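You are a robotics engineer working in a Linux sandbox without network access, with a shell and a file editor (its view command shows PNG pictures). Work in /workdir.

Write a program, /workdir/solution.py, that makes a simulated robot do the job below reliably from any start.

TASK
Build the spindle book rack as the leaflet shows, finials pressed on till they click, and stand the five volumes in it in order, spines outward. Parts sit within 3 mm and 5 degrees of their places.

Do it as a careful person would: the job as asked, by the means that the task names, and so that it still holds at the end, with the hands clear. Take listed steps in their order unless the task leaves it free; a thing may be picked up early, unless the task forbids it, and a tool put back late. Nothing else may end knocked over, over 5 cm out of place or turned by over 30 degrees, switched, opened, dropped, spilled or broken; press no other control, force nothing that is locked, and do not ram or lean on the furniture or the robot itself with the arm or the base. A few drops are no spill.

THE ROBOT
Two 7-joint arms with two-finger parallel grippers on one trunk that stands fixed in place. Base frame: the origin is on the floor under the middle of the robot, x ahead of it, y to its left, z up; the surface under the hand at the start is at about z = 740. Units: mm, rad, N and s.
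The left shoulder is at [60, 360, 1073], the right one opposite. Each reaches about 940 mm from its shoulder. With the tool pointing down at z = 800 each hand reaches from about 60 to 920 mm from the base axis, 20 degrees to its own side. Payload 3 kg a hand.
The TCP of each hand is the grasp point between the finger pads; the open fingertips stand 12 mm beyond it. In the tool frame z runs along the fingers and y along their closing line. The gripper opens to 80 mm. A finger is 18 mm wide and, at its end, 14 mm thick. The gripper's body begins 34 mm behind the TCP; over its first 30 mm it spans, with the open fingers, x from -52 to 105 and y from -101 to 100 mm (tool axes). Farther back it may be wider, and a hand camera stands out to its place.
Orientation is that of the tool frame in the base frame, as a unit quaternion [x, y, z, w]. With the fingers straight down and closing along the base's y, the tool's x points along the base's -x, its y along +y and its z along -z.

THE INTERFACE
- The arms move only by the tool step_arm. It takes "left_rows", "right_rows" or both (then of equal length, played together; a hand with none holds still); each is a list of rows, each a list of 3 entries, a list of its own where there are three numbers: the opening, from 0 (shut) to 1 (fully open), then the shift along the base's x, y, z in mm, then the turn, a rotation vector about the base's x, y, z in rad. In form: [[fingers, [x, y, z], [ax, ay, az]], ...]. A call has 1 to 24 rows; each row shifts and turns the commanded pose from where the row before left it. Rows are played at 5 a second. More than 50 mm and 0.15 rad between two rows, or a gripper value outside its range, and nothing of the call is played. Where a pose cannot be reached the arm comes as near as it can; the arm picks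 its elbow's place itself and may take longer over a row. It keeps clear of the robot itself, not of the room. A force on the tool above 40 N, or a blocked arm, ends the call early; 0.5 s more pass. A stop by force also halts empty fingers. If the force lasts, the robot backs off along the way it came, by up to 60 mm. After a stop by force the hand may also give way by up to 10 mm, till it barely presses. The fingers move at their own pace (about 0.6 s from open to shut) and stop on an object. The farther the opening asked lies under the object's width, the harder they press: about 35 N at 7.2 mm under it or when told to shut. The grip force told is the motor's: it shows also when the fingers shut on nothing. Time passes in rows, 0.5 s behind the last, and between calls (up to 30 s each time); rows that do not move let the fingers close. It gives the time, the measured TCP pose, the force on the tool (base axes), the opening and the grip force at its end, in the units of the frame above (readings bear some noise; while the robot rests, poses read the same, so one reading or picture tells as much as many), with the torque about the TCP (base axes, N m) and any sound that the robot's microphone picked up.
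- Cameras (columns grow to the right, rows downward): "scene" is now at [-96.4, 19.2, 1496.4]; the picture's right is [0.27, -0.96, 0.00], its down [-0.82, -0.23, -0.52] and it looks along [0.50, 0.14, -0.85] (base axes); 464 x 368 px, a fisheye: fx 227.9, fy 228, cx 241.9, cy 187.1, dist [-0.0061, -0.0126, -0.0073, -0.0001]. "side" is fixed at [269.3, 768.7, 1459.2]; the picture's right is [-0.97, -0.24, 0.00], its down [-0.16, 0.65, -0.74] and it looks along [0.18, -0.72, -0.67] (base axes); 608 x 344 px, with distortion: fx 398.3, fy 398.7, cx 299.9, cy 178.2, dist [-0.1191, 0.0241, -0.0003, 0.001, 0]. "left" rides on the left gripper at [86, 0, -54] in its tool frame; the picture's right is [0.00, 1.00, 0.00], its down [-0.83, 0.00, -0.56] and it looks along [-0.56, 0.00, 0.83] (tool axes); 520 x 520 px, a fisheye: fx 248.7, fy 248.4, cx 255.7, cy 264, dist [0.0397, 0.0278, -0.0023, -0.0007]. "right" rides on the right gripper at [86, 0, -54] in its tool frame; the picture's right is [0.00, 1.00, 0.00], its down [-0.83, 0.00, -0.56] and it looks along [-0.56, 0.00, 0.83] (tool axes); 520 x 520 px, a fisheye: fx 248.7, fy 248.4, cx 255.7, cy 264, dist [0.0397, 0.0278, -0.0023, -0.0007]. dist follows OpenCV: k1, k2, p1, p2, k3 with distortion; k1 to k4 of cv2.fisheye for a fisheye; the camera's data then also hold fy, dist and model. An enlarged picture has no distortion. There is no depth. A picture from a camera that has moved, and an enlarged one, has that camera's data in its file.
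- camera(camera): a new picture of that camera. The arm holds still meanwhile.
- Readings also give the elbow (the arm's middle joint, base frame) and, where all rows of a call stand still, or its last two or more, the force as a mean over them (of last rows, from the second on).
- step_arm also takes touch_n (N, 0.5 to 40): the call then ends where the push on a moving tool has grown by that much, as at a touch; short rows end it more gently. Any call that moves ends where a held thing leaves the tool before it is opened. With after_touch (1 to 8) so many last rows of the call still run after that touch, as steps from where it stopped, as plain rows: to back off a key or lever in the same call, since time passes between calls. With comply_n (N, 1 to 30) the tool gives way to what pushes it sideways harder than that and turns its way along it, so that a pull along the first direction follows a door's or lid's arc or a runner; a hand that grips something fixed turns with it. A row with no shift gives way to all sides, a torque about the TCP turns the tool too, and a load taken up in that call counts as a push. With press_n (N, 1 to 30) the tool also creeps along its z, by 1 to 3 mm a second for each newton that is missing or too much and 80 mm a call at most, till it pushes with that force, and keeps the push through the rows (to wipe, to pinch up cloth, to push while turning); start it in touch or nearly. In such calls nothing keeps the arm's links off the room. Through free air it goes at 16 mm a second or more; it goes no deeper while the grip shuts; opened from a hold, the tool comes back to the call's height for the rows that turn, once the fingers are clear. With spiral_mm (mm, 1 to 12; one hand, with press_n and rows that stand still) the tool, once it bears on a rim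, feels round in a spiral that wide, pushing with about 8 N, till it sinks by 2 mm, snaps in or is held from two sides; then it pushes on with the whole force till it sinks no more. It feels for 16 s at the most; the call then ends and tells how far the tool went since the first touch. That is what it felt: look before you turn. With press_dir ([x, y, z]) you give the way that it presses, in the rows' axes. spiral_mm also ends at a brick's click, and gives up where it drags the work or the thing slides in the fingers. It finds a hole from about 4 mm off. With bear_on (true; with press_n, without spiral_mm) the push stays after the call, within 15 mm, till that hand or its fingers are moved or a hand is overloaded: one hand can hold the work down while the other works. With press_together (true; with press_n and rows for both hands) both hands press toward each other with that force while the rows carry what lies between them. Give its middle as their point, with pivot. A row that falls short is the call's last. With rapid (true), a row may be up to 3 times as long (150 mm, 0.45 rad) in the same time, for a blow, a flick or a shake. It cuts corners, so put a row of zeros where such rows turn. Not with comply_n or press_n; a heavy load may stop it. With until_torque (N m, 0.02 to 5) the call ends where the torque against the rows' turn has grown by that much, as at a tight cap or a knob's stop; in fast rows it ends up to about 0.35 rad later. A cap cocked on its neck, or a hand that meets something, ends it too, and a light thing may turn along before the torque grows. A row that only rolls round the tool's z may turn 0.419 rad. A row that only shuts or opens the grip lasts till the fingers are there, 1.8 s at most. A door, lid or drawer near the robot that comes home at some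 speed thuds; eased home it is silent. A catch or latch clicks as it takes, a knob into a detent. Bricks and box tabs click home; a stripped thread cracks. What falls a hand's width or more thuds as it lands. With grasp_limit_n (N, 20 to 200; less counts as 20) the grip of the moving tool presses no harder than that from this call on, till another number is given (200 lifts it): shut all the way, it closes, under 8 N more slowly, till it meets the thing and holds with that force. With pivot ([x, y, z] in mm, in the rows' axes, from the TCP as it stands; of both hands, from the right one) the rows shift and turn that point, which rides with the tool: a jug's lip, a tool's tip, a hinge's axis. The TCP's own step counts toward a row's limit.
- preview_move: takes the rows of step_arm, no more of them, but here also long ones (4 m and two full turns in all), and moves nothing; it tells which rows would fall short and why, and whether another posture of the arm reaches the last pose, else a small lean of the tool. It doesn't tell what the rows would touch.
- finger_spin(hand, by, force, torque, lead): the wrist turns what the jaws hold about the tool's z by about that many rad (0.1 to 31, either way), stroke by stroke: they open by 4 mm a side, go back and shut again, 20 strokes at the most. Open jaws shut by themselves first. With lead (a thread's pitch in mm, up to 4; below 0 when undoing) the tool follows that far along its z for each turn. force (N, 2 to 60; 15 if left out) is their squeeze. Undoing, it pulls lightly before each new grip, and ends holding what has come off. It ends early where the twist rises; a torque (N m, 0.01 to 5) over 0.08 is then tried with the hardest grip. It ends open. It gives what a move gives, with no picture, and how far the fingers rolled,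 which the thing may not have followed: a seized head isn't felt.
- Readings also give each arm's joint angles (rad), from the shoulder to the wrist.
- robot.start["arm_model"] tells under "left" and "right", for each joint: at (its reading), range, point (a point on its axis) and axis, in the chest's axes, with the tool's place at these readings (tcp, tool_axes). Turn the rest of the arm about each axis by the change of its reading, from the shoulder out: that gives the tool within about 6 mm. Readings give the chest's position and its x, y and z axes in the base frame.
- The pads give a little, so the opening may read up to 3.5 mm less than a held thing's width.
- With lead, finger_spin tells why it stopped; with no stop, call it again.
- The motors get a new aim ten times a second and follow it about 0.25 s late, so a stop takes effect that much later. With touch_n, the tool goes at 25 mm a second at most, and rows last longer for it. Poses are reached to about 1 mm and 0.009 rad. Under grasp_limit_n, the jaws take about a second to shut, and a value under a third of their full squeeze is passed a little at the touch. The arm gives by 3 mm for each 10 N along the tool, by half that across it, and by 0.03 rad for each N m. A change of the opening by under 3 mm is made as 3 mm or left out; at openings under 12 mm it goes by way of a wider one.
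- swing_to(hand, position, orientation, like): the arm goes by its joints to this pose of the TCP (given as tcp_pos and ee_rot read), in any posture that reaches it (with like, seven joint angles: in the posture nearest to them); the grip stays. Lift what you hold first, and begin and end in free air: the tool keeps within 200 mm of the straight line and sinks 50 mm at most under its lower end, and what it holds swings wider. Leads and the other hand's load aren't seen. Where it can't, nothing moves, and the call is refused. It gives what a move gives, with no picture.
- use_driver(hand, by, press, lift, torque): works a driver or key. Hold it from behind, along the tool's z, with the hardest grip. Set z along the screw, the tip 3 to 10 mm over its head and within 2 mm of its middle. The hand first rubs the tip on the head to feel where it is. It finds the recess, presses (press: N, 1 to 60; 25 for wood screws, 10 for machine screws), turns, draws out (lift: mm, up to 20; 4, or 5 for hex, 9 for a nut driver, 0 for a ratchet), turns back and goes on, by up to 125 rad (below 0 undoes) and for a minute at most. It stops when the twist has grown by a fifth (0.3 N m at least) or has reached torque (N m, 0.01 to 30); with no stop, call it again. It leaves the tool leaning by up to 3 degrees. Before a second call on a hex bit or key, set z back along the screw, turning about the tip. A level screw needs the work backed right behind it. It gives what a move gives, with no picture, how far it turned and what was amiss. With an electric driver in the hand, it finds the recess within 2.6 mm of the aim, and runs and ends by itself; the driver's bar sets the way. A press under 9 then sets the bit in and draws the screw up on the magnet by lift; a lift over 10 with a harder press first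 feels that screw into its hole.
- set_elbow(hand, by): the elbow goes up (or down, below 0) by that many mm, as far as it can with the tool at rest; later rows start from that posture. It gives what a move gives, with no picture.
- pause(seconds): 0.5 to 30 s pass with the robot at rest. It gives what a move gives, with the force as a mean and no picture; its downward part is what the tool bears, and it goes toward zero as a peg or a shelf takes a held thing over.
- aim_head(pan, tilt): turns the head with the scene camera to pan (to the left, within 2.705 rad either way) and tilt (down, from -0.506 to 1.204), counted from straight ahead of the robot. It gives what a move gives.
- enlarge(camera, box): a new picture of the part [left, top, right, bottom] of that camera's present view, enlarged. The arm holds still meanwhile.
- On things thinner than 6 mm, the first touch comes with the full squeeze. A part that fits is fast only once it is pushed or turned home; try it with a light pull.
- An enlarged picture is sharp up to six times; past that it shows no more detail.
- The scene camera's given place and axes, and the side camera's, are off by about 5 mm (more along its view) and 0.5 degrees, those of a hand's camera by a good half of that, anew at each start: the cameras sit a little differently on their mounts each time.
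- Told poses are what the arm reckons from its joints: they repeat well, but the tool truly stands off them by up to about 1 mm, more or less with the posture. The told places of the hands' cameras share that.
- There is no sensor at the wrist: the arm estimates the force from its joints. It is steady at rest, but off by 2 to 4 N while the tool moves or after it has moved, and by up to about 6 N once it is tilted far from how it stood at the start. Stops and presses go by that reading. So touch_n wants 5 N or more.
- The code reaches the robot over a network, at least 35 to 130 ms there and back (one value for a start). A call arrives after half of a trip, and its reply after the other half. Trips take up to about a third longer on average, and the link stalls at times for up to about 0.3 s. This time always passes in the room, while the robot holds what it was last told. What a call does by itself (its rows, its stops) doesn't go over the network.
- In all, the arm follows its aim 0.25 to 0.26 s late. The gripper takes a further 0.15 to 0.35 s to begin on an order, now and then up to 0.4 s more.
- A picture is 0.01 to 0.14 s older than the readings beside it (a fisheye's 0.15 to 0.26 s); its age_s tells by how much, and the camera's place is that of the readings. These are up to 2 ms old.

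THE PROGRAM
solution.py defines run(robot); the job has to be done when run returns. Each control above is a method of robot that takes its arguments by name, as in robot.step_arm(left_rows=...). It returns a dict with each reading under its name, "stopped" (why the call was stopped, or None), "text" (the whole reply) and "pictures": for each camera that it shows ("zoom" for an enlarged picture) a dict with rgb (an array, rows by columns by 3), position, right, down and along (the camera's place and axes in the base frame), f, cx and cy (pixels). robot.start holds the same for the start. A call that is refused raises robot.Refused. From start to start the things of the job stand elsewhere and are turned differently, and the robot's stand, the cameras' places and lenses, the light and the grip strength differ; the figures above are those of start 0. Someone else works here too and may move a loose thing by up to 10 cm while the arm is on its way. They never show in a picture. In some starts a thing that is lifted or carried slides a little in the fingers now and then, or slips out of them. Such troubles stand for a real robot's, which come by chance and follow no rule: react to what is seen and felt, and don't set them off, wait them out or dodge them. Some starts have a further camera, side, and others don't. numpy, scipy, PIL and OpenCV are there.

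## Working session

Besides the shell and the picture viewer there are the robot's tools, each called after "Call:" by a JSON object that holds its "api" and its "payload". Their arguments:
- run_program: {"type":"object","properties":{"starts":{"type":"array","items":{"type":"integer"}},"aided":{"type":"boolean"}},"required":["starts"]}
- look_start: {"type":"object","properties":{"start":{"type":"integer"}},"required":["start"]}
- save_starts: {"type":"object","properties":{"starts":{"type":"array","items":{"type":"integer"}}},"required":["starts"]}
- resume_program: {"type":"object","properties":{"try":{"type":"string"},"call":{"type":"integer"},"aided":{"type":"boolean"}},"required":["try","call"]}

Start 0 reads:
time_s: 0.0
left_tcp_pos: [526.9, 279.2, 987.6]
left_ee_rot: [0.0, 1.0, 0.0, 0.0]
left_contact_force: [0.0, 0.0, 0.0]
left_ft_torque: [0.0, 0.0, 0.0]
left_finger_gap: 80.0
left_finger_force: 0.1
left_joint angles: [0.094, -0.106, 0.077, 2.426, 0.01, 0.822, 0.164]
left_elbow: [107.1, 349.1, 1396.2]
right_tcp_pos: [681.6, -158.1, 1011.2]
right_ee_rot: [0.001, 1.0, 0.0, 0.0]
right_contact_force: [0.0, 0.0, 0.0]
right_ft_torque: [0.0, 0.0, 0.0]
right_finger_gap: 80.0
right_finger_force: 0.0
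right_joint angles: [0.557, 0.384, -0.276, 1.719, 0.117, 1.056, 0.243]
right_elbow: [235.1, -278.2, 1335.9]
chest position: [0.0, -0.0, 1073.0]
chest axes: [[1.0, 0.0, 0.0], [0.0, 1.0, 0.0], [0.0, 0.0, 1.0]]
head pan, tilt: [0.276, 1.019]
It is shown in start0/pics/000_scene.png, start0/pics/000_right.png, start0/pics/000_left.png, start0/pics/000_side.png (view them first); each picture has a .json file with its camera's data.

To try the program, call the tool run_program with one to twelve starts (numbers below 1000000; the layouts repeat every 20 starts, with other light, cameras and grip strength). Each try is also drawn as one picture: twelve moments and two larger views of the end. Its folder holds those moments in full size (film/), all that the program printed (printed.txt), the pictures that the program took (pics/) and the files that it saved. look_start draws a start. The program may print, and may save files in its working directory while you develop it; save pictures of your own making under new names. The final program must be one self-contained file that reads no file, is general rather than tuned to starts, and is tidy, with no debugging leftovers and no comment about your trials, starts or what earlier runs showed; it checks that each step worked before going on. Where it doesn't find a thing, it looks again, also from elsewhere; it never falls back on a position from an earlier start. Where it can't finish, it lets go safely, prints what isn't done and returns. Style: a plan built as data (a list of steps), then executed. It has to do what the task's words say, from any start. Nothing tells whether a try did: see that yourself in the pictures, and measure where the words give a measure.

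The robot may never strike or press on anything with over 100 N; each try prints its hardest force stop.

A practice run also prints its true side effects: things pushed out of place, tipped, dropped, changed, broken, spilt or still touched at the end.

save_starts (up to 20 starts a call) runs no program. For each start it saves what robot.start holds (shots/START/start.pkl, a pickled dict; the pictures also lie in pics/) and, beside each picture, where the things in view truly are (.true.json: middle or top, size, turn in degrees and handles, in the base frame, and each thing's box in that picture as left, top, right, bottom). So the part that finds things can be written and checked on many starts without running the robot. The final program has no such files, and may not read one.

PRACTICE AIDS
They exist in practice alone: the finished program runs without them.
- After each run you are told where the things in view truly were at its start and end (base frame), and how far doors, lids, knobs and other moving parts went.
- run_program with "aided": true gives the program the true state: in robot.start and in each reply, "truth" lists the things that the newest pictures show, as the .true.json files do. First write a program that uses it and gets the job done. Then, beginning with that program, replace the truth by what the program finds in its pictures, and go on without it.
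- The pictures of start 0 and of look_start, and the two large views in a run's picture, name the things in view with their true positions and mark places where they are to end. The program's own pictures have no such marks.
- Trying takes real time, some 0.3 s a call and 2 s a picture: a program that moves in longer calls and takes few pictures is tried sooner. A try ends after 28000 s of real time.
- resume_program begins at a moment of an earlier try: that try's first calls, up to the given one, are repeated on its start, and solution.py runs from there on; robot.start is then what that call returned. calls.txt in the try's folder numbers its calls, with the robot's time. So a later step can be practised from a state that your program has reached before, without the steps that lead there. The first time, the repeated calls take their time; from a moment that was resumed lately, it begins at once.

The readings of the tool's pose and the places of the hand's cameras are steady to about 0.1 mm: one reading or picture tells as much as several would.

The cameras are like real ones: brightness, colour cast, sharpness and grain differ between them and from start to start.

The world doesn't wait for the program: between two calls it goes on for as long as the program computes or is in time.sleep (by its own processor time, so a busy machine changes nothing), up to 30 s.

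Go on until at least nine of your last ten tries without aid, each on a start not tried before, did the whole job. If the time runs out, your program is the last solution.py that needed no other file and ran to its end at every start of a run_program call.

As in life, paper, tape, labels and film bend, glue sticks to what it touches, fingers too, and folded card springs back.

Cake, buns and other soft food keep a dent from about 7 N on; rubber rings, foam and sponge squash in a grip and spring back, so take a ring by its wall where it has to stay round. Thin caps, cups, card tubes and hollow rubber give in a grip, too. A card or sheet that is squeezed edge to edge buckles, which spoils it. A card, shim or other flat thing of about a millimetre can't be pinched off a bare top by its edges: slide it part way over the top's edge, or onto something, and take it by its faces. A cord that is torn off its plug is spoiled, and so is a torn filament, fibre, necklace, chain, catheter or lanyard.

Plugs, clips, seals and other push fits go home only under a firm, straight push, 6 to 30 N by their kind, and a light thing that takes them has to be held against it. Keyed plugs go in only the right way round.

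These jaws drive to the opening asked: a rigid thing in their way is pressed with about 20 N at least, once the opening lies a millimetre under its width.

```bash
cd /workdir; ls -laR . | head -50; for f in start0/pics/*.json; do echo $f; cat $f; echo; done; nproc; free -g; python3 -V; pip list 2>/dev/null
```

```text
.:
total 16
drwxr-xr-x  4 agent agent 4096 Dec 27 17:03 .
drwxr-xr-x 22 root  root  4096 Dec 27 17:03 ..
drwxr-xr-x  2 agent agent 4096 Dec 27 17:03 pics
drwxr-xr-x  3 agent agent 4096 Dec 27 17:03 start0

./pics:
total 8
drwxr-xr-x 2 agent agent 4096 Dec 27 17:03 .
drwxr-xr-x 4 agent agent 4096 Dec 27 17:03 ..

./start0:
total 12
drwxr-xr-x 3 agent agent 4096 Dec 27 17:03 .
drwxr-xr-x 4 agent agent 4096 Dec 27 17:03 ..
drwxr-xr-x 2 agent agent 4096 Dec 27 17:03 pics

./start0/pics:
total 1300
drwxr-xr-x 2 agent agent   4096 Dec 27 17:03 .
drwxr-xr-x 3 agent agent   4096 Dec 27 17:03 ..
-rw-r--r-- 1 agent agent    272 Jan  1  1970 000_left.json
-rw-r--r-- 1 agent agent 343237 Jan  1  1970 000_left.png
-rw-r--r-- 1 agent agent    273 Jan  1  1970 000_right.json
-rw-r--r-- 1 agent agent 352709 Jan  1  1970 000_right.png
-rw-r--r-- 1 agent agent    274 Jan  1  1970 000_scene.json
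-rw-r--r-- 1 agent agent 253947 Jan  1  1970 000_scene.png
-rw-r--r-- 1 agent agent    275 Jan  1  1970 000_side.json
-rw-r--r-- 1 agent agent 348289 Jan  1  1970 000_side.png
start0/pics/000_left.json
{"position": [439.7, 277.9, 1041.9], "right": [-0.0007, 1.0, -0.0012], "down": [0.8274, 0.0013, 0.5616], "along": [0.5616, -0.0006, -0.8274], "f": 248.7, "cx": 255.7, "cy": 264.0, "fy": 248.4, "dist": [0.0397, 0.0278, -0.0023, -0.0007], "model": "fisheye", "age_s": 0.203}
start0/pics/000_right.json
{"position": [596.2, -157.6, 1065.0], "right": [0.0012, 1.0, -0.0014], "down": [0.8273, -0.0002, 0.5617], "along": [0.5617, -0.0018, -0.8273], "f": 248.7, "cx": 255.7, "cy": 264.0, "fy": 248.4, "dist": [0.0397, 0.0278, -0.0023, -0.0007], "model": "fisheye", "age_s": 0.201}
start0/pics/000_scene.json
{"position": [-96.4, 19.2, 1496.4], "right": [0.2725, -0.9621, 0.0], "down": [-0.8194, -0.2321, -0.5241], "along": [0.5043, 0.1428, -0.8516], "f": 227.9, "cx": 241.9, "cy": 187.1, "fy": 228.0, "dist": [-0.0061, -0.0126, -0.0073, -0.0001], "model": "fisheye", "age_s": 0.248}
start0/pics/000_side.json
{"position": [269.3, 768.7, 1459.2], "right": [-0.9699, -0.2435, 0.0], "down": [-0.1637, 0.6523, -0.7401], "along": [0.1802, -0.7178, -0.6725], "f": 398.3, "cx": 299.9, "cy": 178.2, "fy": 398.7, "dist": [-0.1191, 0.0241, -0.0003, 0.001, 0], "model": "radial", "age_s": 0.026}
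2
               total        used        free      shared  buff/cache   available
Mem:               3           0           3           0           0           3
Swap:              0           0           0
Python 3.13.15
```

View /workdir/start0/pics/000_scene.png

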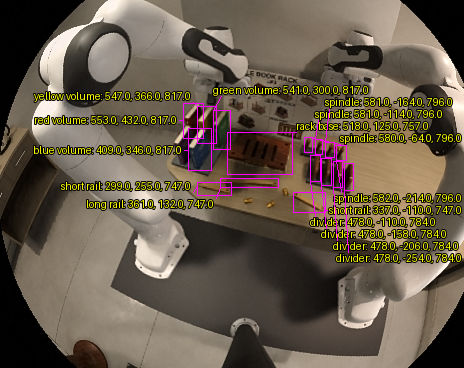

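View /workdir/start0/pics/000_right.png

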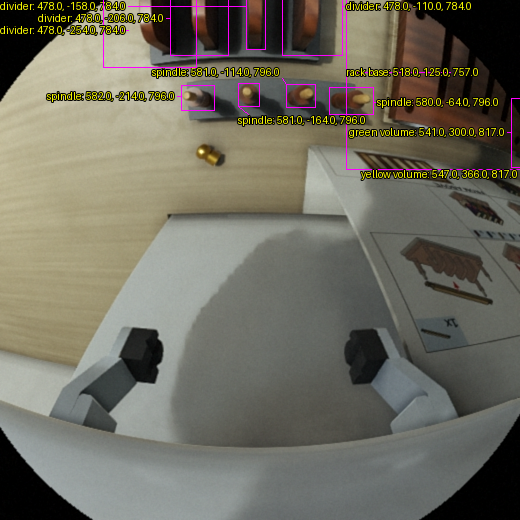

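View /workdir/start0/pics/000_left.png

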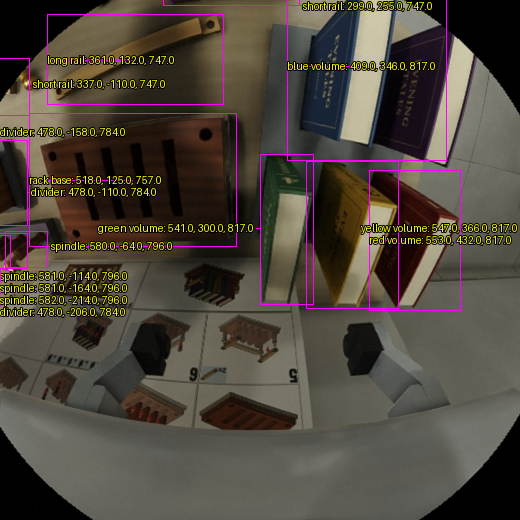

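View /workdir/start0/pics/000_side.png

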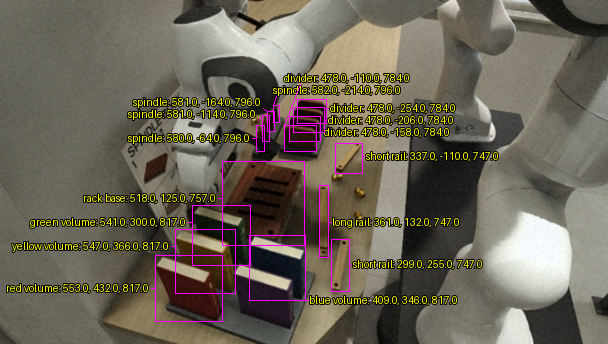

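Call:
{"api": "save_starts", "payload": {"starts": [0,1,2,3,4,5,6,7,8,9,10,11,12,13,14,15,16,17,18,19]}}

```text
shots/0: start.pkl, pics/000_scene.true.json, pics/000_right.true.json, pics/000_left.true.json, pics/000_side.true.json
shots/1: start.pkl, pics/000_scene.true.json, pics/000_right.true.json, pics/000_left.true.json, pics/000_side.true.json
shots/2: start.pkl, pics/000_scene.true.json, pics/000_right.true.json, pics/000_left.true.json, pics/000_side.true.json
shots/3: start.pkl, pics/000_scene.true.json, pics/000_right.true.json, pics/000_left.true.json, pics/000_side.true.json
shots/4: start.pkl, pics/000_scene.true.json, pics/000_right.true.json, pics/000_left.true.json, pics/000_side.true.json
shots/5: start.pkl, pics/000_scene.true.json, pics/000_right.true.json, pics/000_left.true.json, pics/000_side.true.json
shots/6: start.pkl, pics/000_scene.true.json, pics/000_right.true.json, pics/000_left.true.json, pics/000_side.true.json
shots/7: start.pkl, pics/000_scene.true.json, pics/000_right.true.json, pics/000_left.true.json, pics/000_side.true.json
shots/8: start.pkl, pics/000_scene.true.json, pics/000_right.true.json, pics/000_left.true.json, pics/000_side.true.json
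shots/9: start.pkl, pics/000_scene.true.json, pics/000_right.true.json, pics/000_left.true.json, pics/000_side.true.json
shots/10: start.pkl, pics/000_scene.true.json, pics/000_right.true.json, pics/000_left.true.json, pics/000_side.true.json
shots/11: start.pkl, pics/000_scene.true.json, pics/000_right.true.json, pics/000_left.true.json, pics/000_side.true.json
shots/12: start.pkl, pics/000_scene.true.json, pics/000_right.true.json, pics/000_left.true.json, pics/000_side.true.json
shots/13: start.pkl, pics/000_scene.true.json, pics/000_right.true.json, pics/000_left.true.json, pics/000_side.true.json
shots/14: start.pkl, pics/000_scene.true.json, pics/000_right.true.json, pics/000_left.true.json, pics/000_side.true.json
shots/15: start.pkl, pics/000_scene.true.json, pics/000_right.true.json, pics/000_left.true.json, pics/000_side.true.json
shots/16: start.pkl, pics/000_scene.true.json, pics/000_right.true.json, pics/000_left.true.json, pics/000_side.true.json
shots/17: start.pkl, pics/000_scene.true.json, pics/000_right.true.json, pics/000_left.true.json, pics/000_side.true.json
shots/18: start.pkl, pics/000_scene.true.json, pics/000_right.true.json, pics/000_left.true.json, pics/000_side.true.json
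shots/19: start.pkl, pics/000_scene.true.json, pics/000_right.true.json, pics/000_left.true.json, pics/000_side.true.json
```

```bash
cd /workdir; ls -R shots | head -40; cat shots/0/pics/*scene.true.json; python3 -c "
import numpy, scipy, cv2, PIL; print(numpy.__version__, scipy.__version__, cv2.__version__, PIL.__version__)
import pickle
d=pickle.load(open('shots/0/start.pkl','rb'))
for k,v in d.items():
    if k!='pictures': print(k, v)
print({k:{a:(b if a!='rgb' else b.shape) for a,b in v.items()} for k,v in d['pictures'].items()})
"
```

```text
shots:
0
1
10
11
12
13
14
15
16
17
18
19
2
3
4
5
6
7
8
9

shots/0:
pics
start.pkl

shots/0/pics:
000_left.json
000_left.png
000_left.true.json
000_right.json
000_right.png
000_right.true.json
000_scene.json
000_scene.png
000_scene.true.json
000_side.json
000_side.png
000_side.true.json

{"time_s": 0.0, "things": [{"name": "rack base", "centre": [518.0, 125.0, 757.0], "size": [248.0, 156.0, 34.0], "yaw": -90.0, "tilt": 0, "foot_top_z": [740.0, 774.0], "box": [227, 132, 292, 174]}, {"name": "spindle", "centre": [580.0, -64.0, 796.0], "size": [18.0, 18.0, 96.0], "yaw": 1.0, "tilt": 0, "foot_top_z": [748.0, 844.0], "box": [304, 137, 312, 152]}, {"name": "spindle", "centre": [581.0, -114.0, 796.0], "size": [18.0, 18.0, 96.0], "yaw": 1.0, "tilt": 0, "foot_top_z": [748.0, 844.0], "box": [315, 139, 322, 154]}, {"name": "spindle", "centre": [581.0, -164.0, 796.0], "size": [18.0, 18.0, 96.0], "yaw": 1.0, "tilt": 0, "foot_top_z": [748.0, 844.0], "box": [325, 142, 334, 157]}, {"name": "spindle", "centre": [582.0, -214.0, 796.0], "size": [18.0, 18.0, 96.0], "yaw": 1.0, "tilt": 0, "foot_top_z": [748.0, 844.0], "box": [336, 145, 346, 160]}, {"name": "long rail", "centre": [361.0, 132.0, 747.0], "size": [221.0, 18.0, 14.0], "yaw": -78.0, "tilt":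 0, "foot_top_z": [740.0, 754.0], "box": [220, 178, 278, 187]}, {"name": "short rail", "centre": [299.0, 255.0, 747.0], "size": [18.0, 130.0, 14.0], "yaw": 1.0, "tilt": 0, "foot_top_z": [740.0, 754.0], "box": [197, 182, 231, 195]}, {"name": "short rail", "centre": [337.0, -110.0, 747.0], "size": [18.0, 130.0, 14.0], "yaw": 163.0, "tilt": 0, "foot_top_z": [740.0, 754.0], "box": [293, 192, 325, 212]}, {"name": "divider", "centre": [478.0, -110.0, 784.0], "size": [12.0, 90.0, 76.0], "yaw": -90.0, "tilt": 0, "foot_top_z": [746.0, 822.0], "box": [310, 155, 320, 181]}, {"name": "divider", "centre": [478.0, -158.0, 784.0], "size": [12.0, 90.0, 76.0], "yaw": -90.0, "tilt": 0, "foot_top_z": [746.0, 822.0], "box": [321, 158, 331, 185]}, {"name": "divider", "centre": [478.0, -206.0, 784.0], "size": [12.0, 90.0, 76.0], "yaw": -90.0, "tilt": 0, "foot_top_z": [746.0, 822.0], "box": [333, 161, 342, 187]}, {"name": "divider", "centre": [478.0, -254.0, 784.0], "size": [12.0, 90.0, 76.0], "yaw": -90.0, "tilt": 0, "foot_top_z": [746.0, 822.0], "box": [344, 163, 353, 190]}, {"name": "red volume", "centre": [553.0, 432.0, 817.0], "size": [24.0, 100.0, 142.0], "yaw": -95.0, "tilt": 0, "foot_top_z": [746.0, 888.0], "box": [183, 103, 203, 138]}, {"name": "blue volume", "centre": [409.0, 346.0, 817.0], "size": [24.0, 100.0, 142.0], "yaw": -95.0, "tilt": 0, "foot_top_z": [746.0, 888.0], "box": [188, 128, 211, 170]}, {"name": "yellow volume", "centre": [547.0, 366.0, 817.0], "size": [24.0, 100.0, 142.0], "yaw": -95.0, "tilt": 0, "foot_top_z": [746.0, 888.0], "box": [197, 106, 216, 143]}, {"name": "green volume", "centre": [541.0, 300.0, 817.0], "size": [24.0, 100.0, 142.0], "yaw": -95.0, "tilt": 0, "foot_top_z": [746.0, 888.0], "box": [213, 110, 230, 149]}]}2.3.5 1.16.1 4.12.0 12.3.0
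stopped None
text time_s: 0.0
left_tcp_pos: [526.9, 279.2, 987.6]
left_ee_rot: [0.0, 1.0, 0.0, 0.0]
left_contact_force: [0.0, 0.0, 0.0]
left_ft_torque: [0.0, 0.0, 0.0]
left_finger_gap: 80.0
left_finger_force: 0.1
left_joint angles: [0.094, -0.106, 0.077, 2.426, 0.01, 0.822, 0.164]
left_elbow: [107.1, 349.1, 1396.2]
right_tcp_pos: [681.6, -158.1, 1011.2]
right_ee_rot: [0.001, 1.0, 0.0, 0.0]
right_contact_force: [0.0, 0.0, 0.0]
right_ft_torque: [0.0, 0.0, 0.0]
right_finger_gap: 80.0
right_finger_force: 0.0
right_joint angles: [0.557, 0.384, -0.276, 1.719, 0.117, 1.056, 0.243]
right_elbow: [235.1, -278.2, 1335.9]
chest position: [0.0, -0.0, 1073.0]
chest axes: [[1.0, 0.0, 0.0], [0.0, 1.0, 0.0], [0.0, 0.0, 1.0]]
head pan, tilt: [0.276, 1.019]
time_s 0.0
left_tcp_pos [526.9, 279.2, 987.6]
left_ee_rot [0.0, 1.0, 0.0, 0.0]
left_contact_force [0.0, 0.0, 0.0]
left_ft_torque [0.0, 0.0, 0.0]
left_finger_gap 80.0
left_finger_force 0.1
left_joint angles [0.094, -0.106, 0.077, 2.426, 0.01, 0.822, 0.164]
left_elbow [107.1, 349.1, 1396.2]
right_tcp_pos [681.6, -158.1, 1011.2]
right_ee_rot [0.001, 1.0, 0.0, 0.0]
right_contact_force [0.0, 0.0, 0.0]
right_ft_torque [0.0, 0.0, 0.0]
right_finger_gap 80.0
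right_finger_force 0.0
right_joint angles [0.557, 0.384, -0.276, 1.719, 0.117, 1.056, 0.243]
right_elbow [235.1, -278.2, 1335.9]
chest position [0.0, -0.0, 1073.0]
chest axes [[1.0, 0.0, 0.0], [0.0, 1.0, 0.0], [0.0, 0.0, 1.0]]
head pan, tilt [0.276, 1.019]
arm_model {'left': {'at': [0.09425, -0.10647, 0.07679, 2.42636, 0.01117, 0.8217, 0.16336], 'range': [[-2.86234, 2.86234], [-1.72788, 1.72788], [-2.86234, 2.86234], [0.10472, 3.03687], [-2.86234, 2.86234], [-0.57596, 3.12414], [-3.64774, 2.07694]], 'point': [[60.0, 360.0, 0.0], [60.0, 360.0, 0.0], [26.6, 363.2, 314.2], [107.4, 349.2, 322.9], [440.1, 293.5, 121.8], [440.1, 293.5, 121.8], [526.9, 279.2, 14.7]], 'axis': [[0.0, 0.0, -1.0], [0.0942, 0.9956, 0.0], [0.1057, -0.01, -0.9943], [0.1698, 0.9855, 0.0081], [-0.7224, 0.1188, 0.6812], [0.1623, 0.9867, 0.0], [0.0004, -0.0001, 1.0]], 'slides': [False, False, False, False, False, False, False], 'tcp': [526.9, 279.2, -85.3], 'tool_axes': [[-1.0, -0.0003, 0.0004], [-0.0003, 1.0, 0.0001], [-0.0004, 0.0001, -1.0]]}, 'right': {'at': [0.55641, 0.38397, -0.27646, 1.71915, 0.11781, 1.05523, 0.2426], 'range': [[-2.86234, 2.86234], [-1.72788, 1.72788], [-2.86234, 2.86234], [0.10472, 3.03687], [-2.86234, 2.86234], [-0.57596, 3.12414], [-3.64774, 2.07694]], 'point': [[60.0, -360.0, 0.0], [60.0, -360.0, 0.0], [160.5, -297.5, 293.0], [234.9, -277.7, 263.3], [596.2, -179.0, 145.1], [596.2, -179.0, 145.1], [681.6, -158.0, 38.0]], 'axis': [[0.0, 0.0, 1.0], [-0.5281, 0.8492, 0.0], [0.3181, 0.1978, 0.9272], [-0.2932, 0.9506, -0.1022], [0.8447, 0.2075, -0.4934], [-0.2385, 0.9711, 0.0], [-0.0005, -0.0002, -1.0]], 'slides': [False, False, False, False, False, False, False], 'tcp': [681.6, -158.1, -62.0], 'tool_axes': [[-1.0, 0.0017, 0.0005], [0.0017, 1.0, -0.0002], [-0.0005, -0.0002, -1.0]]}}
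{'scene': {'position': array([ -96.4,   19.2, 1496.4]), 'right': array([ 0.2725, -0.9621,  0.    ]), 'down': array([-0.8194, -0.2321, -0.5241]), 'along': array([ 0.5043,  0.1428, -0.8516]), 'f': 227.9, 'cx': 241.9, 'cy': 187.1, 'fy': 228.0, 'dist': array([-0.0061, -0.0126, -0.0073, -0.0001]), 'model': 'fisheye', 'age_s': 0.248, 'rgb': (368, 464, 3)}, 'right': {'position': array([ 596.2, -157.6, 1065. ]), 'right': array([ 0.0012,  1.    , -0.0014]), 'down': array([ 8.273e-01, -2.000e-04,  5.617e-01]), 'along': array([ 0.5617, -0.0018, -0.8273]), 'f': 248.7, 'cx': 255.7, 'cy': 264.0, 'fy': 248.4, 'dist': array([ 0.0397,  0.0278, -0.0023, -0.0007]), 'model': 'fisheye', 'age_s': 0.201, 'rgb': (520, 520, 3)}, 'left': {'position': array([ 439.7,  277.9, 1041.9]), 'right': array([-7.0e-04,  1.0e+00, -1.2e-03]), 'down': array([0.8274, 0.0013, 0.5616]), 'along': array([ 5.616e-01, -6.000e-04, -8.274e-01]), 'f': 248.7, 'cx': 255.7, 'cy': 264.0, 'fy': 248.4, 'dist': array([ 0.0397,  0.0278, -0.0023, -0.0007]), 'model': 'fisheye', 'age_s': 0.203, 'rgb': (520, 520, 3)}, 'side': {'position': array([ 269.3,  768.7, 1459.2]), 'right': array([-0.9699, -0.2435,  0.    ]), 'down': array([-0.1637,  0.6523, -0.7401]), 'along': array([ 0.1802, -0.7178, -0.6725]), 'f': 398.3, 'cx': 299.9, 'cy': 178.2, 'fy': 398.7, 'dist': array([-0.1191,  0.0241, -0.0003,  0.001 ,  0.    ]), 'model': 'radial', 'age_s': 0.026, 'rgb': (344, 608, 3)}}
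```

```bash
cd /workdir; mkdir -p tmp; cat > tmp/mont.py <<'E'
import sys, cv2, numpy as np, glob
def mont(files, cols, out, w=None):
    ims=[cv2.imread(f) for f in files]
    ims=[i for i in ims if i is not None]
    if w: ims=[cv2.resize(i,(w,int(i.shape[0]*w/i.shape[1])),interpolation=cv2.INTER_AREA if w<i.shape[1] else cv2.INTER_CUBIC) for i in ims]
    H=max(i.shape[0] for i in ims);W=max(i.shape[1] for i in ims)
    rows=(len(ims)+cols-1)//cols
    M=np.zeros((rows*H,cols*W,3),np.uint8)
    for k,i in enumerate(ims):
        r,c=divmod(k,cols); M[r*H:r*H+i.shape[0],c*W:c*W+i.shape[1]]=i
    cv2.imwrite(out,M)
if __name__=='__main__':
    mont(sys.argv[4:],int(sys.argv[2]),sys.argv[1],int(sys.argv[3]) or None)
E
python3 tmp/mont.py tmp/a.png 4 0 $(for i in 0 1 2 3 4 5 6 7 8 9 10 11; do echo shots/$i/pics/000_scene.png; done)
python3 - <<'E'
import json,glob,pickle
for s in range(20):
    th={}
    for f in glob.glob(f'shots/{s}/pics/*.true.json'):
        for t in json.load(open(f))['things']:
            th[(t['name'],tuple(t['centre']))]=t
    d=pickle.load(open(f'shots/{s}/start.pkl','rb'))
    print('==',s,list(d['pictures']),d['left_tcp_pos'],d['right_tcp_pos'],d['chest position'],d['head pan, tilt'])
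    if s<4:
      for k in sorted(th): t=th[k]; print('  ',t['name'],t['centre'],t['size'],t['yaw'],t['foot_top_z'], {a:b for a,b in t.items() if a not in('name','centre','size','yaw','foot_top_z','box','tilt')})
    else:
      print('; '.join(f"{th[k]['name'].split()[0][:4]} {th[k]['centre'][0]:.0f},{th[k]['centre'][1]:.0f},{th[k]['yaw']:.0f}" for k in sorted(th)), [th[k]['foot_top_z'] for k in th if k[0]=='rack base'])
E
```

```text
== 0 ['scene', 'right', 'left', 'side'] [526.9, 279.2, 987.6] [681.6, -158.1, 1011.2] [0.0, -0.0, 1073.0] [0.276, 1.019]
   blue volume [409.0, 346.0, 817.0] [24.0, 100.0, 142.0] -95.0 [746.0, 888.0] {}
   divider [478.0, -254.0, 784.0] [12.0, 90.0, 76.0] -90.0 [746.0, 822.0] {}
   divider [478.0, -206.0, 784.0] [12.0, 90.0, 76.0] -90.0 [746.0, 822.0] {}
   divider [478.0, -158.0, 784.0] [12.0, 90.0, 76.0] -90.0 [746.0, 822.0] {}
   divider [478.0, -110.0, 784.0] [12.0, 90.0, 76.0] -90.0 [746.0, 822.0] {}
   green volume [541.0, 300.0, 817.0] [24.0, 100.0, 142.0] -95.0 [746.0, 888.0] {}
   long rail [361.0, 132.0, 747.0] [221.0, 18.0, 14.0] -78.0 [740.0, 754.0] {}
   rack base [518.0, 125.0, 757.0] [248.0, 156.0, 34.0] -90.0 [740.0, 774.0] {}
   red volume [553.0, 432.0, 817.0] [24.0, 100.0, 142.0] -95.0 [746.0, 888.0] {}
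   short rail [299.0, 255.0, 747.0] [18.0, 130.0, 14.0] 1.0 [740.0, 754.0] {}
   short rail [337.0, -110.0, 747.0] [18.0, 130.0, 14.0] 163.0 [740.0, 754.0] {}
   spindle [580.0, -64.0, 796.0] [18.0, 18.0, 96.0] 1.0 [748.0, 844.0] {}
   spindle [581.0, -164.0, 796.0] [18.0, 18.0, 96.0] 1.0 [748.0, 844.0] {}
   spindle [581.0, -114.0, 796.0] [18.0, 18.0, 96.0] 1.0 [748.0, 844.0] {}
   spindle [582.0, -214.0, 796.0] [18.0, 18.0, 96.0] 1.0 [748.0, 844.0] {}
   yellow volume [547.0, 366.0, 817.0] [24.0, 100.0, 142.0] -95.0 [746.0, 888.0] {}
== 1 ['scene', 'right', 'left', 'side'] [545.7, 237.3, 1092.1] [548.5, -253.7, 1004.9] [0.0, -0.0, 1072.8] [0.405, 0.745]
   blue volume [405.0, 259.0, 817.0] [24.0, 100.0, 142.0] -98.0 [746.0, 888.0] {}
   divider [485.0, -307.0, 784.0] [12.0, 90.0, 76.0] -90.0 [746.0, 822.0] {}
   divider [485.0, -259.0, 784.0] [12.0, 90.0, 76.0] -90.0 [746.0, 822.0] {}
   divider [485.0, -211.0, 784.0] [12.0, 90.0, 76.0] -90.0 [746.0, 822.0] {}
   divider [485.0, -163.0, 784.0] [12.0, 90.0, 76.0] -90.0 [746.0, 822.0] {}
   green volume [535.0, 207.0, 817.0] [24.0, 100.0, 142.0] -98.0 [746.0, 888.0] {}
   long rail [352.0, 43.0, 747.0] [221.0, 18.0, 14.0] -87.0 [740.0, 754.0] {}
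   rack base [510.0, 18.0, 757.0] [248.0, 156.0, 34.0] 86.0 [740.0, 774.0] {}
   red volume [553.0, 338.0, 817.0] [24.0, 100.0, 142.0] -98.0 [746.0, 888.0] {}
   short rail [288.0, -11.0, 747.0] [18.0, 130.0, 14.0] -14.0 [740.0, 754.0] {}
   short rail [322.0, -290.0, 747.0] [18.0, 130.0, 14.0] 176.0 [740.0, 754.0] {}
   spindle [585.0, -314.0, 796.0] [18.0, 18.0, 96.0] -4.0 [748.0, 844.0] {}
   spindle [588.0, -264.0, 796.0] [18.0, 18.0, 96.0] -4.0 [748.0, 844.0] {}
   spindle [592.0, -214.0, 796.0] [18.0, 18.0, 96.0] -4.0 [748.0, 844.0] {}
   spindle [595.0, -164.0, 796.0] [18.0, 18.0, 96.0] -4.0 [748.0, 844.0] {}
   yellow volume [544.0, 273.0, 817.0] [24.0, 100.0, 142.0] -98.0 [746.0, 888.0] {}
== 2 ['scene', 'right', 'left', 'side'] [485.1, 291.5, 1072.2] [659.8, -185.2, 1092.0] [0.0, 0.0, 1073.1] [-0.017, 0.906]
   blue volume [617.0, 344.0, 817.0] [24.0, 100.0, 142.0] -86.0 [746.0, 888.0] {}
   divider [675.0, -48.0, 784.0] [12.0, 90.0, 76.0] -87.0 [746.0, 822.0] {}
   divider [678.0, -96.0, 784.0] [12.0, 90.0, 76.0] -87.0 [746.0, 822.0] {}
   divider [680.0, -144.0, 784.0] [12.0, 90.0, 76.0] -87.0 [746.0, 822.0] {}
   divider [682.0, -192.0, 784.0] [12.0, 90.0, 76.0] -87.0 [746.0, 822.0] {}
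   green volume [754.0, 319.0, 817.0] [24.0, 100.0, 142.0] -86.0 [746.0, 888.0] {}
   long rail [506.0, -25.0, 747.0] [221.0, 18.0, 14.0] 89.0 [740.0, 754.0] {}
   rack base [727.0, 135.0, 757.0] [248.0, 156.0, 34.0] -90.0 [740.0, 774.0] {}
   red volume [746.0, 451.0, 817.0] [24.0, 100.0, 142.0] -86.0 [746.0, 888.0] {}
   short rail [457.0, -10.0, 747.0] [18.0, 130.0, 14.0] -179.0 [740.0, 754.0] {}
   short rail [494.0, 235.0, 747.0] [18.0, 130.0, 14.0] 8.0 [740.0, 754.0] {}
   spindle [795.0, -210.0, 796.0] [18.0, 18.0, 96.0] 0.0 [748.0, 844.0] {}
   spindle [795.0, -160.0, 796.0] [18.0, 18.0, 96.0] 0.0 [748.0, 844.0] {}
   spindle [795.0, -110.0, 796.0] [18.0, 18.0, 96.0] 0.0 [748.0, 844.0] {}
   spindle [795.0, -60.0, 796.0] [18.0, 18.0, 96.0] 0.0 [748.0, 844.0] {}
   yellow volume [750.0, 385.0, 817.0] [24.0, 100.0, 142.0] -86.0 [746.0, 888.0] {}
== 3 ['scene', 'right', 'left', 'side'] [587.2, 337.4, 1061.7] [573.1, -233.1, 987.2] [-0.1, -0.0, 1073.1] [0.185, 0.759]
   blue volume [461.0, 312.0, 817.0] [24.0, 100.0, 142.0] -95.0 [746.0, 888.0] {}
   divider [522.0, -155.0, 784.0] [12.0, 90.0, 76.0] -89.0 [746.0, 822.0] {}
   divider [522.0, -107.0, 784.0] [12.0, 90.0, 76.0] -89.0 [746.0, 822.0] {}
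   divider [523.0, -251.0, 784.0] [12.0, 90.0, 76.0] -89.0 [746.0, 822.0] {}
   divider [523.0, -203.0, 784.0] [12.0, 90.0, 76.0] -89.0 [746.0, 822.0] {}
   green volume [594.0, 266.0, 817.0] [24.0, 100.0, 142.0] -95.0 [746.0, 888.0] {}
   long rail [385.0, 73.0, 747.0] [221.0, 18.0, 14.0] 89.0 [740.0, 754.0] {}
   rack base [562.0, 72.0, 757.0] [248.0, 156.0, 34.0] -93.0 [740.0, 774.0] {}
   red volume [606.0, 397.0, 817.0] [24.0, 100.0, 142.0] -95.0 [746.0, 888.0] {}
   short rail [357.0, -124.0, 747.0] [18.0, 130.0, 14.0] 149.0 [740.0, 754.0] {}
   short rail [391.0, -313.0, 747.0] [18.0, 130.0, 14.0] -140.0 [740.0, 754.0] {}
   spindle [635.0, -141.0, 796.0] [18.0, 18.0, 96.0] 0.0 [748.0, 844.0] {}
   spindle [635.0, -91.0, 796.0] [18.0, 18.0, 96.0] 0.0 [748.0, 844.0] {}
   spindle [636.0, -241.0, 796.0] [18.0, 18.0, 96.0] 0.0 [748.0, 844.0] {}
   spindle [636.0, -191.0, 796.0] [18.0, 18.0, 96.0] 0.0 [748.0, 844.0] {}
   yellow volume [600.0, 332.0, 817.0] [24.0, 100.0, 142.0] -95.0 [746.0, 888.0] {}
== 4 ['scene', 'right', 'left', 'side'] [541.8, 269.1, 1081.3] [522.2, -282.3, 1074.7] [-0.0, 0.1, 1072.8] [-0.126, 0.911]
blue 424,234,-89; divi 459,-348,-90; divi 459,-300,-90; divi 459,-252,-90; divi 459,-204,-90; gree 561,204,-89; long 408,46,-85; rack 531,10,-86; red 557,336,-89; shor 302,-346,-7; shor 321,140,169; spin 582,-318,-6; spin 587,-268,-6; spin 592,-219,-6; spin 597,-169,-6; yell 559,270,-89 [[740.0, 774.0]]
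== 5 ['scene', 'right', 'left', 'side'] [487.9, 215.4, 987.9] [502.9, -156.0, 1077.2] [-0.1, 0.1, 1073.2] [-0.12, 0.942]
blue 627,282,-90; divi 682,-279,-91; divi 683,-231,-91; divi 684,-183,-91; divi 684,-135,-91; gree 763,249,-90; long 591,9,-91; rack 717,52,-90; red 763,381,-90; shor 486,97,-4; shor 526,-152,93; spin 795,-260,0; spin 795,-210,0; spin 795,-160,0; spin 795,-110,0; yell 763,315,-90 [[740.0, 774.0]]
== 6 ['scene', 'right', 'left', 'side'] [526.5, 305.3, 1088.4] [567.7, -219.4, 1041.6] [-0.1, -0.2, 1073.0] [-0.204, 0.534]
blue 469,296,-90; divi 539,-296,-94; divi 542,-248,-94; divi 545,-200,-94; divi 549,-152,-94; gree 605,263,-90; long 454,96,-101; rack 582,58,-92; red 605,395,-90; shor 374,-89,49; shor 383,153,-175; spin 645,-260,0; spin 645,-210,0; spin 645,-160,0; spin 645,-110,0; yell 605,329,-90 [[740.0, 774.0]]
== 7 ['scene', 'right', 'left', 'side'] [532.3, 323.9, 1084.6] [624.9, -245.2, 1068.1] [0.1, 0.1, 1073.1] [-0.291, 0.693]
blue 410,298,-92; divi 480,-245,-90; divi 480,-197,-90; divi 480,-149,-90; divi 480,-101,-90; gree 545,261,-92; long 376,34,-89; rack 516,64,-91; red 549,393,-92; shor 330,152,0; shor 551,-326,-81; spin 592,-97,0; spin 593,-247,0; spin 593,-197,0; spin 593,-147,0; yell 547,327,-92 [[740.0, 774.0]]
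== 8 ['scene', 'right', 'left', 'side'] [590.0, 163.4, 1004.9] [488.4, -214.1, 997.7] [-0.1, -0.2, 1072.9] [0.328, 0.974]
blue 611,244,-92; divi 654,-151,-87; divi 656,-199,-87; divi 658,-247,-87; divi 661,-295,-87; gree 747,208,-92; long 590,50,-84; rack 720,34,-93; red 750,340,-92; shor 510,-310,-8; shor 522,94,12; spin 777,-322,0; spin 777,-272,0; spin 777,-222,0; spin 777,-172,0; yell 748,274,-92 [[740.0, 774.0]]
== 9 ['scene', 'right', 'left', 'side'] [605.8, 307.3, 988.8] [610.4, -205.0, 1074.6] [-0.2, -0.0, 1073.1] [-0.04, 0.948]
blue 477,332,-90; divi 519,-58,-88; divi 521,-106,-88; divi 523,-154,-88; divi 524,-202,-88; gree 613,299,-90; long 315,135,-87; rack 543,124,91; red 613,431,-90; shor 355,-95,94; shor 409,182,21; spin 640,-100,1; spin 641,-150,1; spin 642,-200,1; spin 643,-250,1; yell 613,365,-90 [[740.0, 774.0]]
== 10 ['scene', 'right', 'left', 'side'] [602.6, 319.6, 995.5] [590.2, -215.5, 1066.3] [0.1, -0.0, 1073.1] [0.061, 0.688]
blue 627,282,-90; divi 685,-257,-90; divi 685,-209,-90; divi 685,-161,-90; divi 685,-113,-90; gree 763,249,-90; long 477,43,-99; rack 675,58,-94; red 763,381,-90; shor 546,137,12; shor 554,-26,5; spin 795,-260,0; spin 795,-210,0; spin 795,-160,0; spin 795,-110,0; yell 763,315,-90 [[740.0, 774.0]]
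== 11 ['scene', 'right', 'left', 'side'] [586.4, 246.9, 1042.9] [556.3, -277.2, 986.9] [0.1, -0.2, 1072.9] [-0.318, 0.819]
blue 677,232,-90; divi 740,-169,-86; divi 744,-216,-86; divi 747,-264,-86; divi 750,-312,-86; gree 813,199,-90; long 634,-32,-98; rack 766,12,-95; red 813,331,-90; shor 506,39,-175; shor 569,-101,179; spin 845,-310,0; spin 845,-260,0; spin 845,-210,0; spin 845,-160,0; yell 813,265,-90 [[740.0, 774.0]]
== 12 ['scene', 'right', 'left', 'side'] [585.5, 261.4, 1056.4] [564.1, -219.0, 1094.0] [0.0, -0.0, 1072.9] [0.159, 0.951]
blue 564,293,-88; divi 601,-158,-72; divi 616,-204,-72; divi 631,-250,-72; divi 646,-295,-72; gree 701,265,-88; long 535,70,-90; rack 655,65,-81; red 696,397,-88; shor 457,-17,145; shor 462,146,-12; spin 745,-260,0; spin 745,-210,0; spin 745,-160,0; spin 745,-110,0; yell 698,331,-88 [[740.0, 774.0]]
== 13 ['scene', 'right', 'left', 'side'] [491.0, 307.2, 1025.4] [555.3, -225.5, 1077.5] [0.0, 0.0, 1072.9] [0.164, 0.901]
blue 477,332,-90; divi 524,-217,-90; divi 524,-169,-90; divi 524,-121,-90; divi 524,-73,-90; gree 613,299,-90; long 308,47,-90; rack 577,110,-90; red 613,431,-90; shor 414,28,-116; shor 435,163,-7; spin 627,-231,-4; spin 630,-181,-4; spin 634,-131,-4; spin 637,-81,-4; yell 613,365,-90 [[740.0, 774.0]]
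== 14 ['scene', 'right', 'left', 'side'] [525.5, 287.7, 1017.5] [621.1, -123.2, 1030.8] [-0.1, -0.1, 1072.9] [-0.068, 0.773]
blue 465,302,-90; divi 536,-265,-91; divi 537,-217,-91; divi 538,-169,-91; divi 539,-121,-91; gree 600,269,-90; long 323,95,-94; rack 573,81,-96; red 601,401,-90; shor 384,-250,73; shor 401,148,-8; spin 637,-129,2; spin 639,-179,2; spin 640,-229,2; spin 641,-279,2; yell 601,335,-90 [[740.0, 774.0]]
== 15 ['scene', 'right', 'left', 'side'] [509.2, 367.8, 997.4] [567.0, -111.4, 1011.0] [-0.0, 0.0, 1072.9] [0.117, 0.75]
blue 627,382,-90; divi 694,-41,-89; divi 694,7,-89; divi 695,-137,-89; divi 695,-89,-89; gree 763,349,-90; long 811,188,90; rack 710,170,-90; red 763,481,-90; shor 523,296,13; shor 640,-266,-155; spin 792,-146,-2; spin 794,-96,-2; spin 796,-46,-2; spin 798,4,-2; yell 763,415,-90 [[740.0, 774.0]]
== 16 ['scene', 'right', 'left', 'side'] [632.7, 240.2, 1058.2] [576.5, -383.5, 987.8] [-0.1, 0.0, 1073.0] [-0.155, 0.707]
blue 627,182,-90; divi 684,-344,-93; divi 686,-296,-93; divi 689,-248,-93; divi 691,-200,-93; gree 763,149,-90; long 586,-26,-101; rack 716,-31,-89; red 763,281,-90; shor 531,197,167; shor 533,-225,-114; spin 796,-378,-1; spin 797,-328,-1; spin 798,-278,-1; spin 798,-228,-1; yell 763,215,-90 [[740.0, 774.0]]
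== 17 ['scene', 'right', 'left', 'side'] [524.3, 307.1, 997.3] [508.5, -243.2, 1087.5] [0.1, 0.1, 1072.9] [-0.099, 0.702]
blue 577,282,-90; divi 573,-114,-79; divi 582,-161,-79; divi 591,-209,-79; divi 600,-256,-79; gree 713,249,-90; long 539,77,-84; rack 679,63,-90; red 713,381,-90; shor 433,140,8; shor 460,-79,153; spin 703,-272,-3; spin 706,-222,-3; spin 708,-172,-3; spin 711,-122,-3; yell 713,315,-90 [[740.0, 774.0]]
== 18 ['scene', 'right', 'left', 'side'] [509.5, 198.6, 1064.8] [571.4, -238.9, 1000.7] [0.0, -0.1, 1073.0] [-0.024, 0.885]
blue 577,232,-90; divi 642,-311,-93; divi 644,-263,-93; divi 647,-215,-93; divi 649,-168,-93; gree 713,199,-90; long 531,-61,-95; rack 658,18,-93; red 713,331,-90; shor 435,174,-164; shor 475,-75,-11; spin 745,-310,0; spin 745,-260,0; spin 745,-210,0; spin 745,-160,0; yell 713,265,-90 [[740.0, 774.0]]
== 19 ['scene', 'right', 'left', 'side'] [462.6, 273.3, 1055.8] [544.7, -215.9, 995.1] [0.1, 0.1, 1073.1] [-0.07, 0.808]
blue 427,232,-90; divi 454,-146,-74; divi 467,-193,-74; divi 480,-239,-74; divi 493,-285,-74; gree 563,199,-90; long 391,30,-87; rack 507,35,-91; red 563,331,-90; shor 302,-255,-149; shor 342,86,-6; spin 595,-310,0; spin 595,-260,0; spin 595,-210,0; spin 595,-160,0; yell 563,265,-90 [[740.0, 774.0]]
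```

View /workdir/tmp/a.png

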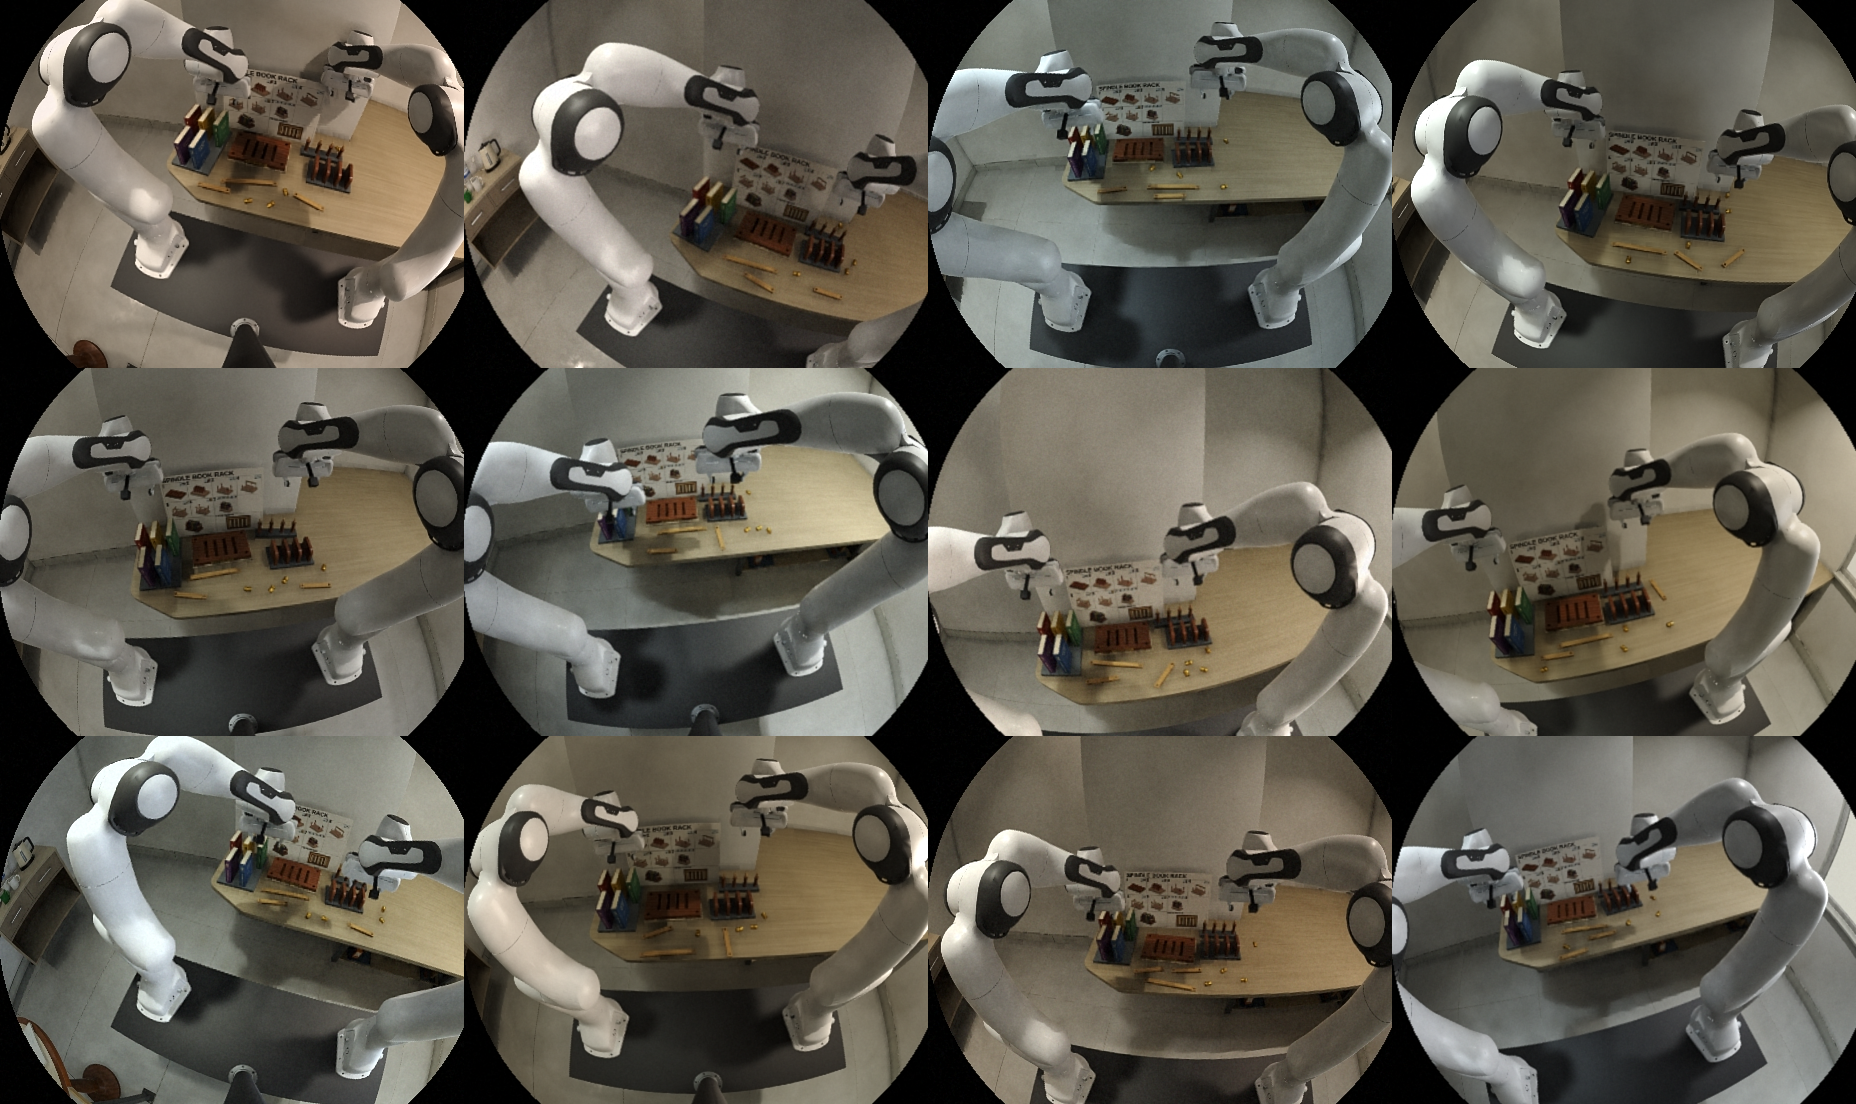

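```bash
cd /workdir; cat > solution.py <<'E'
import numpy as np
def run(robot):
    r=robot.enlarge(camera="scene", box=[155,90,275,185])
    print(r['text']); print({k:(v if k!='rgb' else v.shape) for k,v in r['pictures']['zoom'].items()})
    for box in ([160,95,220,140],[210,95,270,140],[160,130,220,175],[210,125,270,170],[185,155,260,210],[250,140,330,205],[125,140,195,230],[160,190,340,240]):
        r=robot.enlarge(camera="scene", box=box)
        print(r['time_s'], r['pictures']['zoom']['rgb'].shape)
E
```

```text
(no output)
```

Call:
{"api": "run_program", "payload": {"starts": [4]}}

```text
start 4: the program crashed; ended at 0 s after 2 calls; force stops 0; side effects: none; picture: runs/002_start4/film.png
truly, at the start (base frame, mm): rack base middle [531.0, 10.0, 757.0], turned -86.0 degrees; spindle middle [597.0, -169.0, 796.0], turned -6.0 degrees; spindle middle [592.0, -219.0, 796.0], turned -6.0 degrees; spindle middle [587.0, -268.0, 796.0], turned -6.0 degrees; spindle middle [582.0, -318.0, 796.0], turned -6.0 degrees; long rail middle [408.0, 46.0, 747.0], turned -85.0 degrees; short rail middle [321.0, 140.0, 747.0], turned 169.0 degrees; short rail middle [302.0, -346.0, 747.0], turned -7.0 degrees; divider middle [459.0, -204.0, 784.0], turned -90.0 degrees; divider middle [459.0, -252.0, 784.0], turned -90.0 degrees; divider middle [459.0, -300.0, 784.0], turned -90.0 degrees; divider middle [459.0, -348.0, 784.0], turned -90.0 degrees; red volume middle [557.0, 336.0, 817.0], turned -89.0 degrees; blue volume middle [424.0, 234.0, 817.0], turned -89.0 degrees; yellow volume middle [559.0, 270.0, 817.0], turned -89.0 degrees; green volume middle [561.0, 204.0, 817.0], turned -89.0 degrees
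truly, at the end (base frame, mm): rack base middle [531.0, 10.0, 757.0], turned -86.0 degrees; spindle middle [597.0, -169.0, 796.0], turned -6.0 degrees; spindle middle [592.0, -219.0, 796.0], turned -6.0 degrees; spindle middle [587.0, -268.0, 796.0], turned -6.0 degrees; spindle middle [582.0, -318.0, 796.0], turned -6.0 degrees; long rail middle [408.0, 46.0, 747.0], turned -85.0 degrees; short rail middle [321.0, 140.0, 747.0], turned 169.0 degrees; short rail middle [302.0, -346.0, 747.0], turned -7.0 degrees; divider middle [459.0, -204.0, 784.0], turned -90.0 degrees; divider middle [459.0, -252.0, 784.0], turned -90.0 degrees; divider middle [459.0, -300.0, 784.0], turned -90.0 degrees; divider middle [459.0, -348.0, 784.0], turned -90.0 degrees; red volume middle [557.0, 336.0, 817.0], turned -89.0 degrees; blue volume middle [424.0, 234.0, 817.0], turned -89.0 degrees; yellow volume middle [559.0, 270.0, 817.0], turned -89.0 degrees; green volume middle [561.0, 204.0, 817.0], turned -89.0 degrees
3.47 times; it has an f, cx and cy of its own
{'position': array([ -87.5,   -9.7, 1504.4]), 'right': array([-0.1261, -0.992 ,  0.    ]), 'down': array([-0.784 ,  0.0997, -0.6127]), 'along': array([ 0.6078, -0.0773, -0.7903]), 'f': 789.9, 'cx': 340.5, 'cy': 425.6, 'age_s': 0.242, 'rgb': (464, 464, 3)}
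Traceback (most recent call last):
  File "solution.py", line 7, in run
    print(r['time_s'], r['pictures']['zoom']['rgb'].shape)
          ~^^^^^^^^^^
KeyError: 'time_s'
```

```bash
cd /workdir; sed -i "s/print(r\['time_s'\], /print(r.keys(), /" solution.py; ls -R runs
```

```text
runs:
002_start4

runs/002_start4:
calls.txt
film
film.png
pics
printed.txt
solution.py

runs/002_start4/film:
00_0s.png
01_0s.png
02_0s.png
03_0s.png
04_0s.png
05_0s.png
06_0s.png
07_0s.png
08_0s.png
09_0s.png
10_0s.png
11_0s.png

runs/002_start4/pics:
000_left.json
000_left.png
000_right.json
000_right.png
000_scene.json
000_scene.png
000_side.json
000_side.png
001_zoom.json
001_zoom.png
002_zoom.json
002_zoom.png
```

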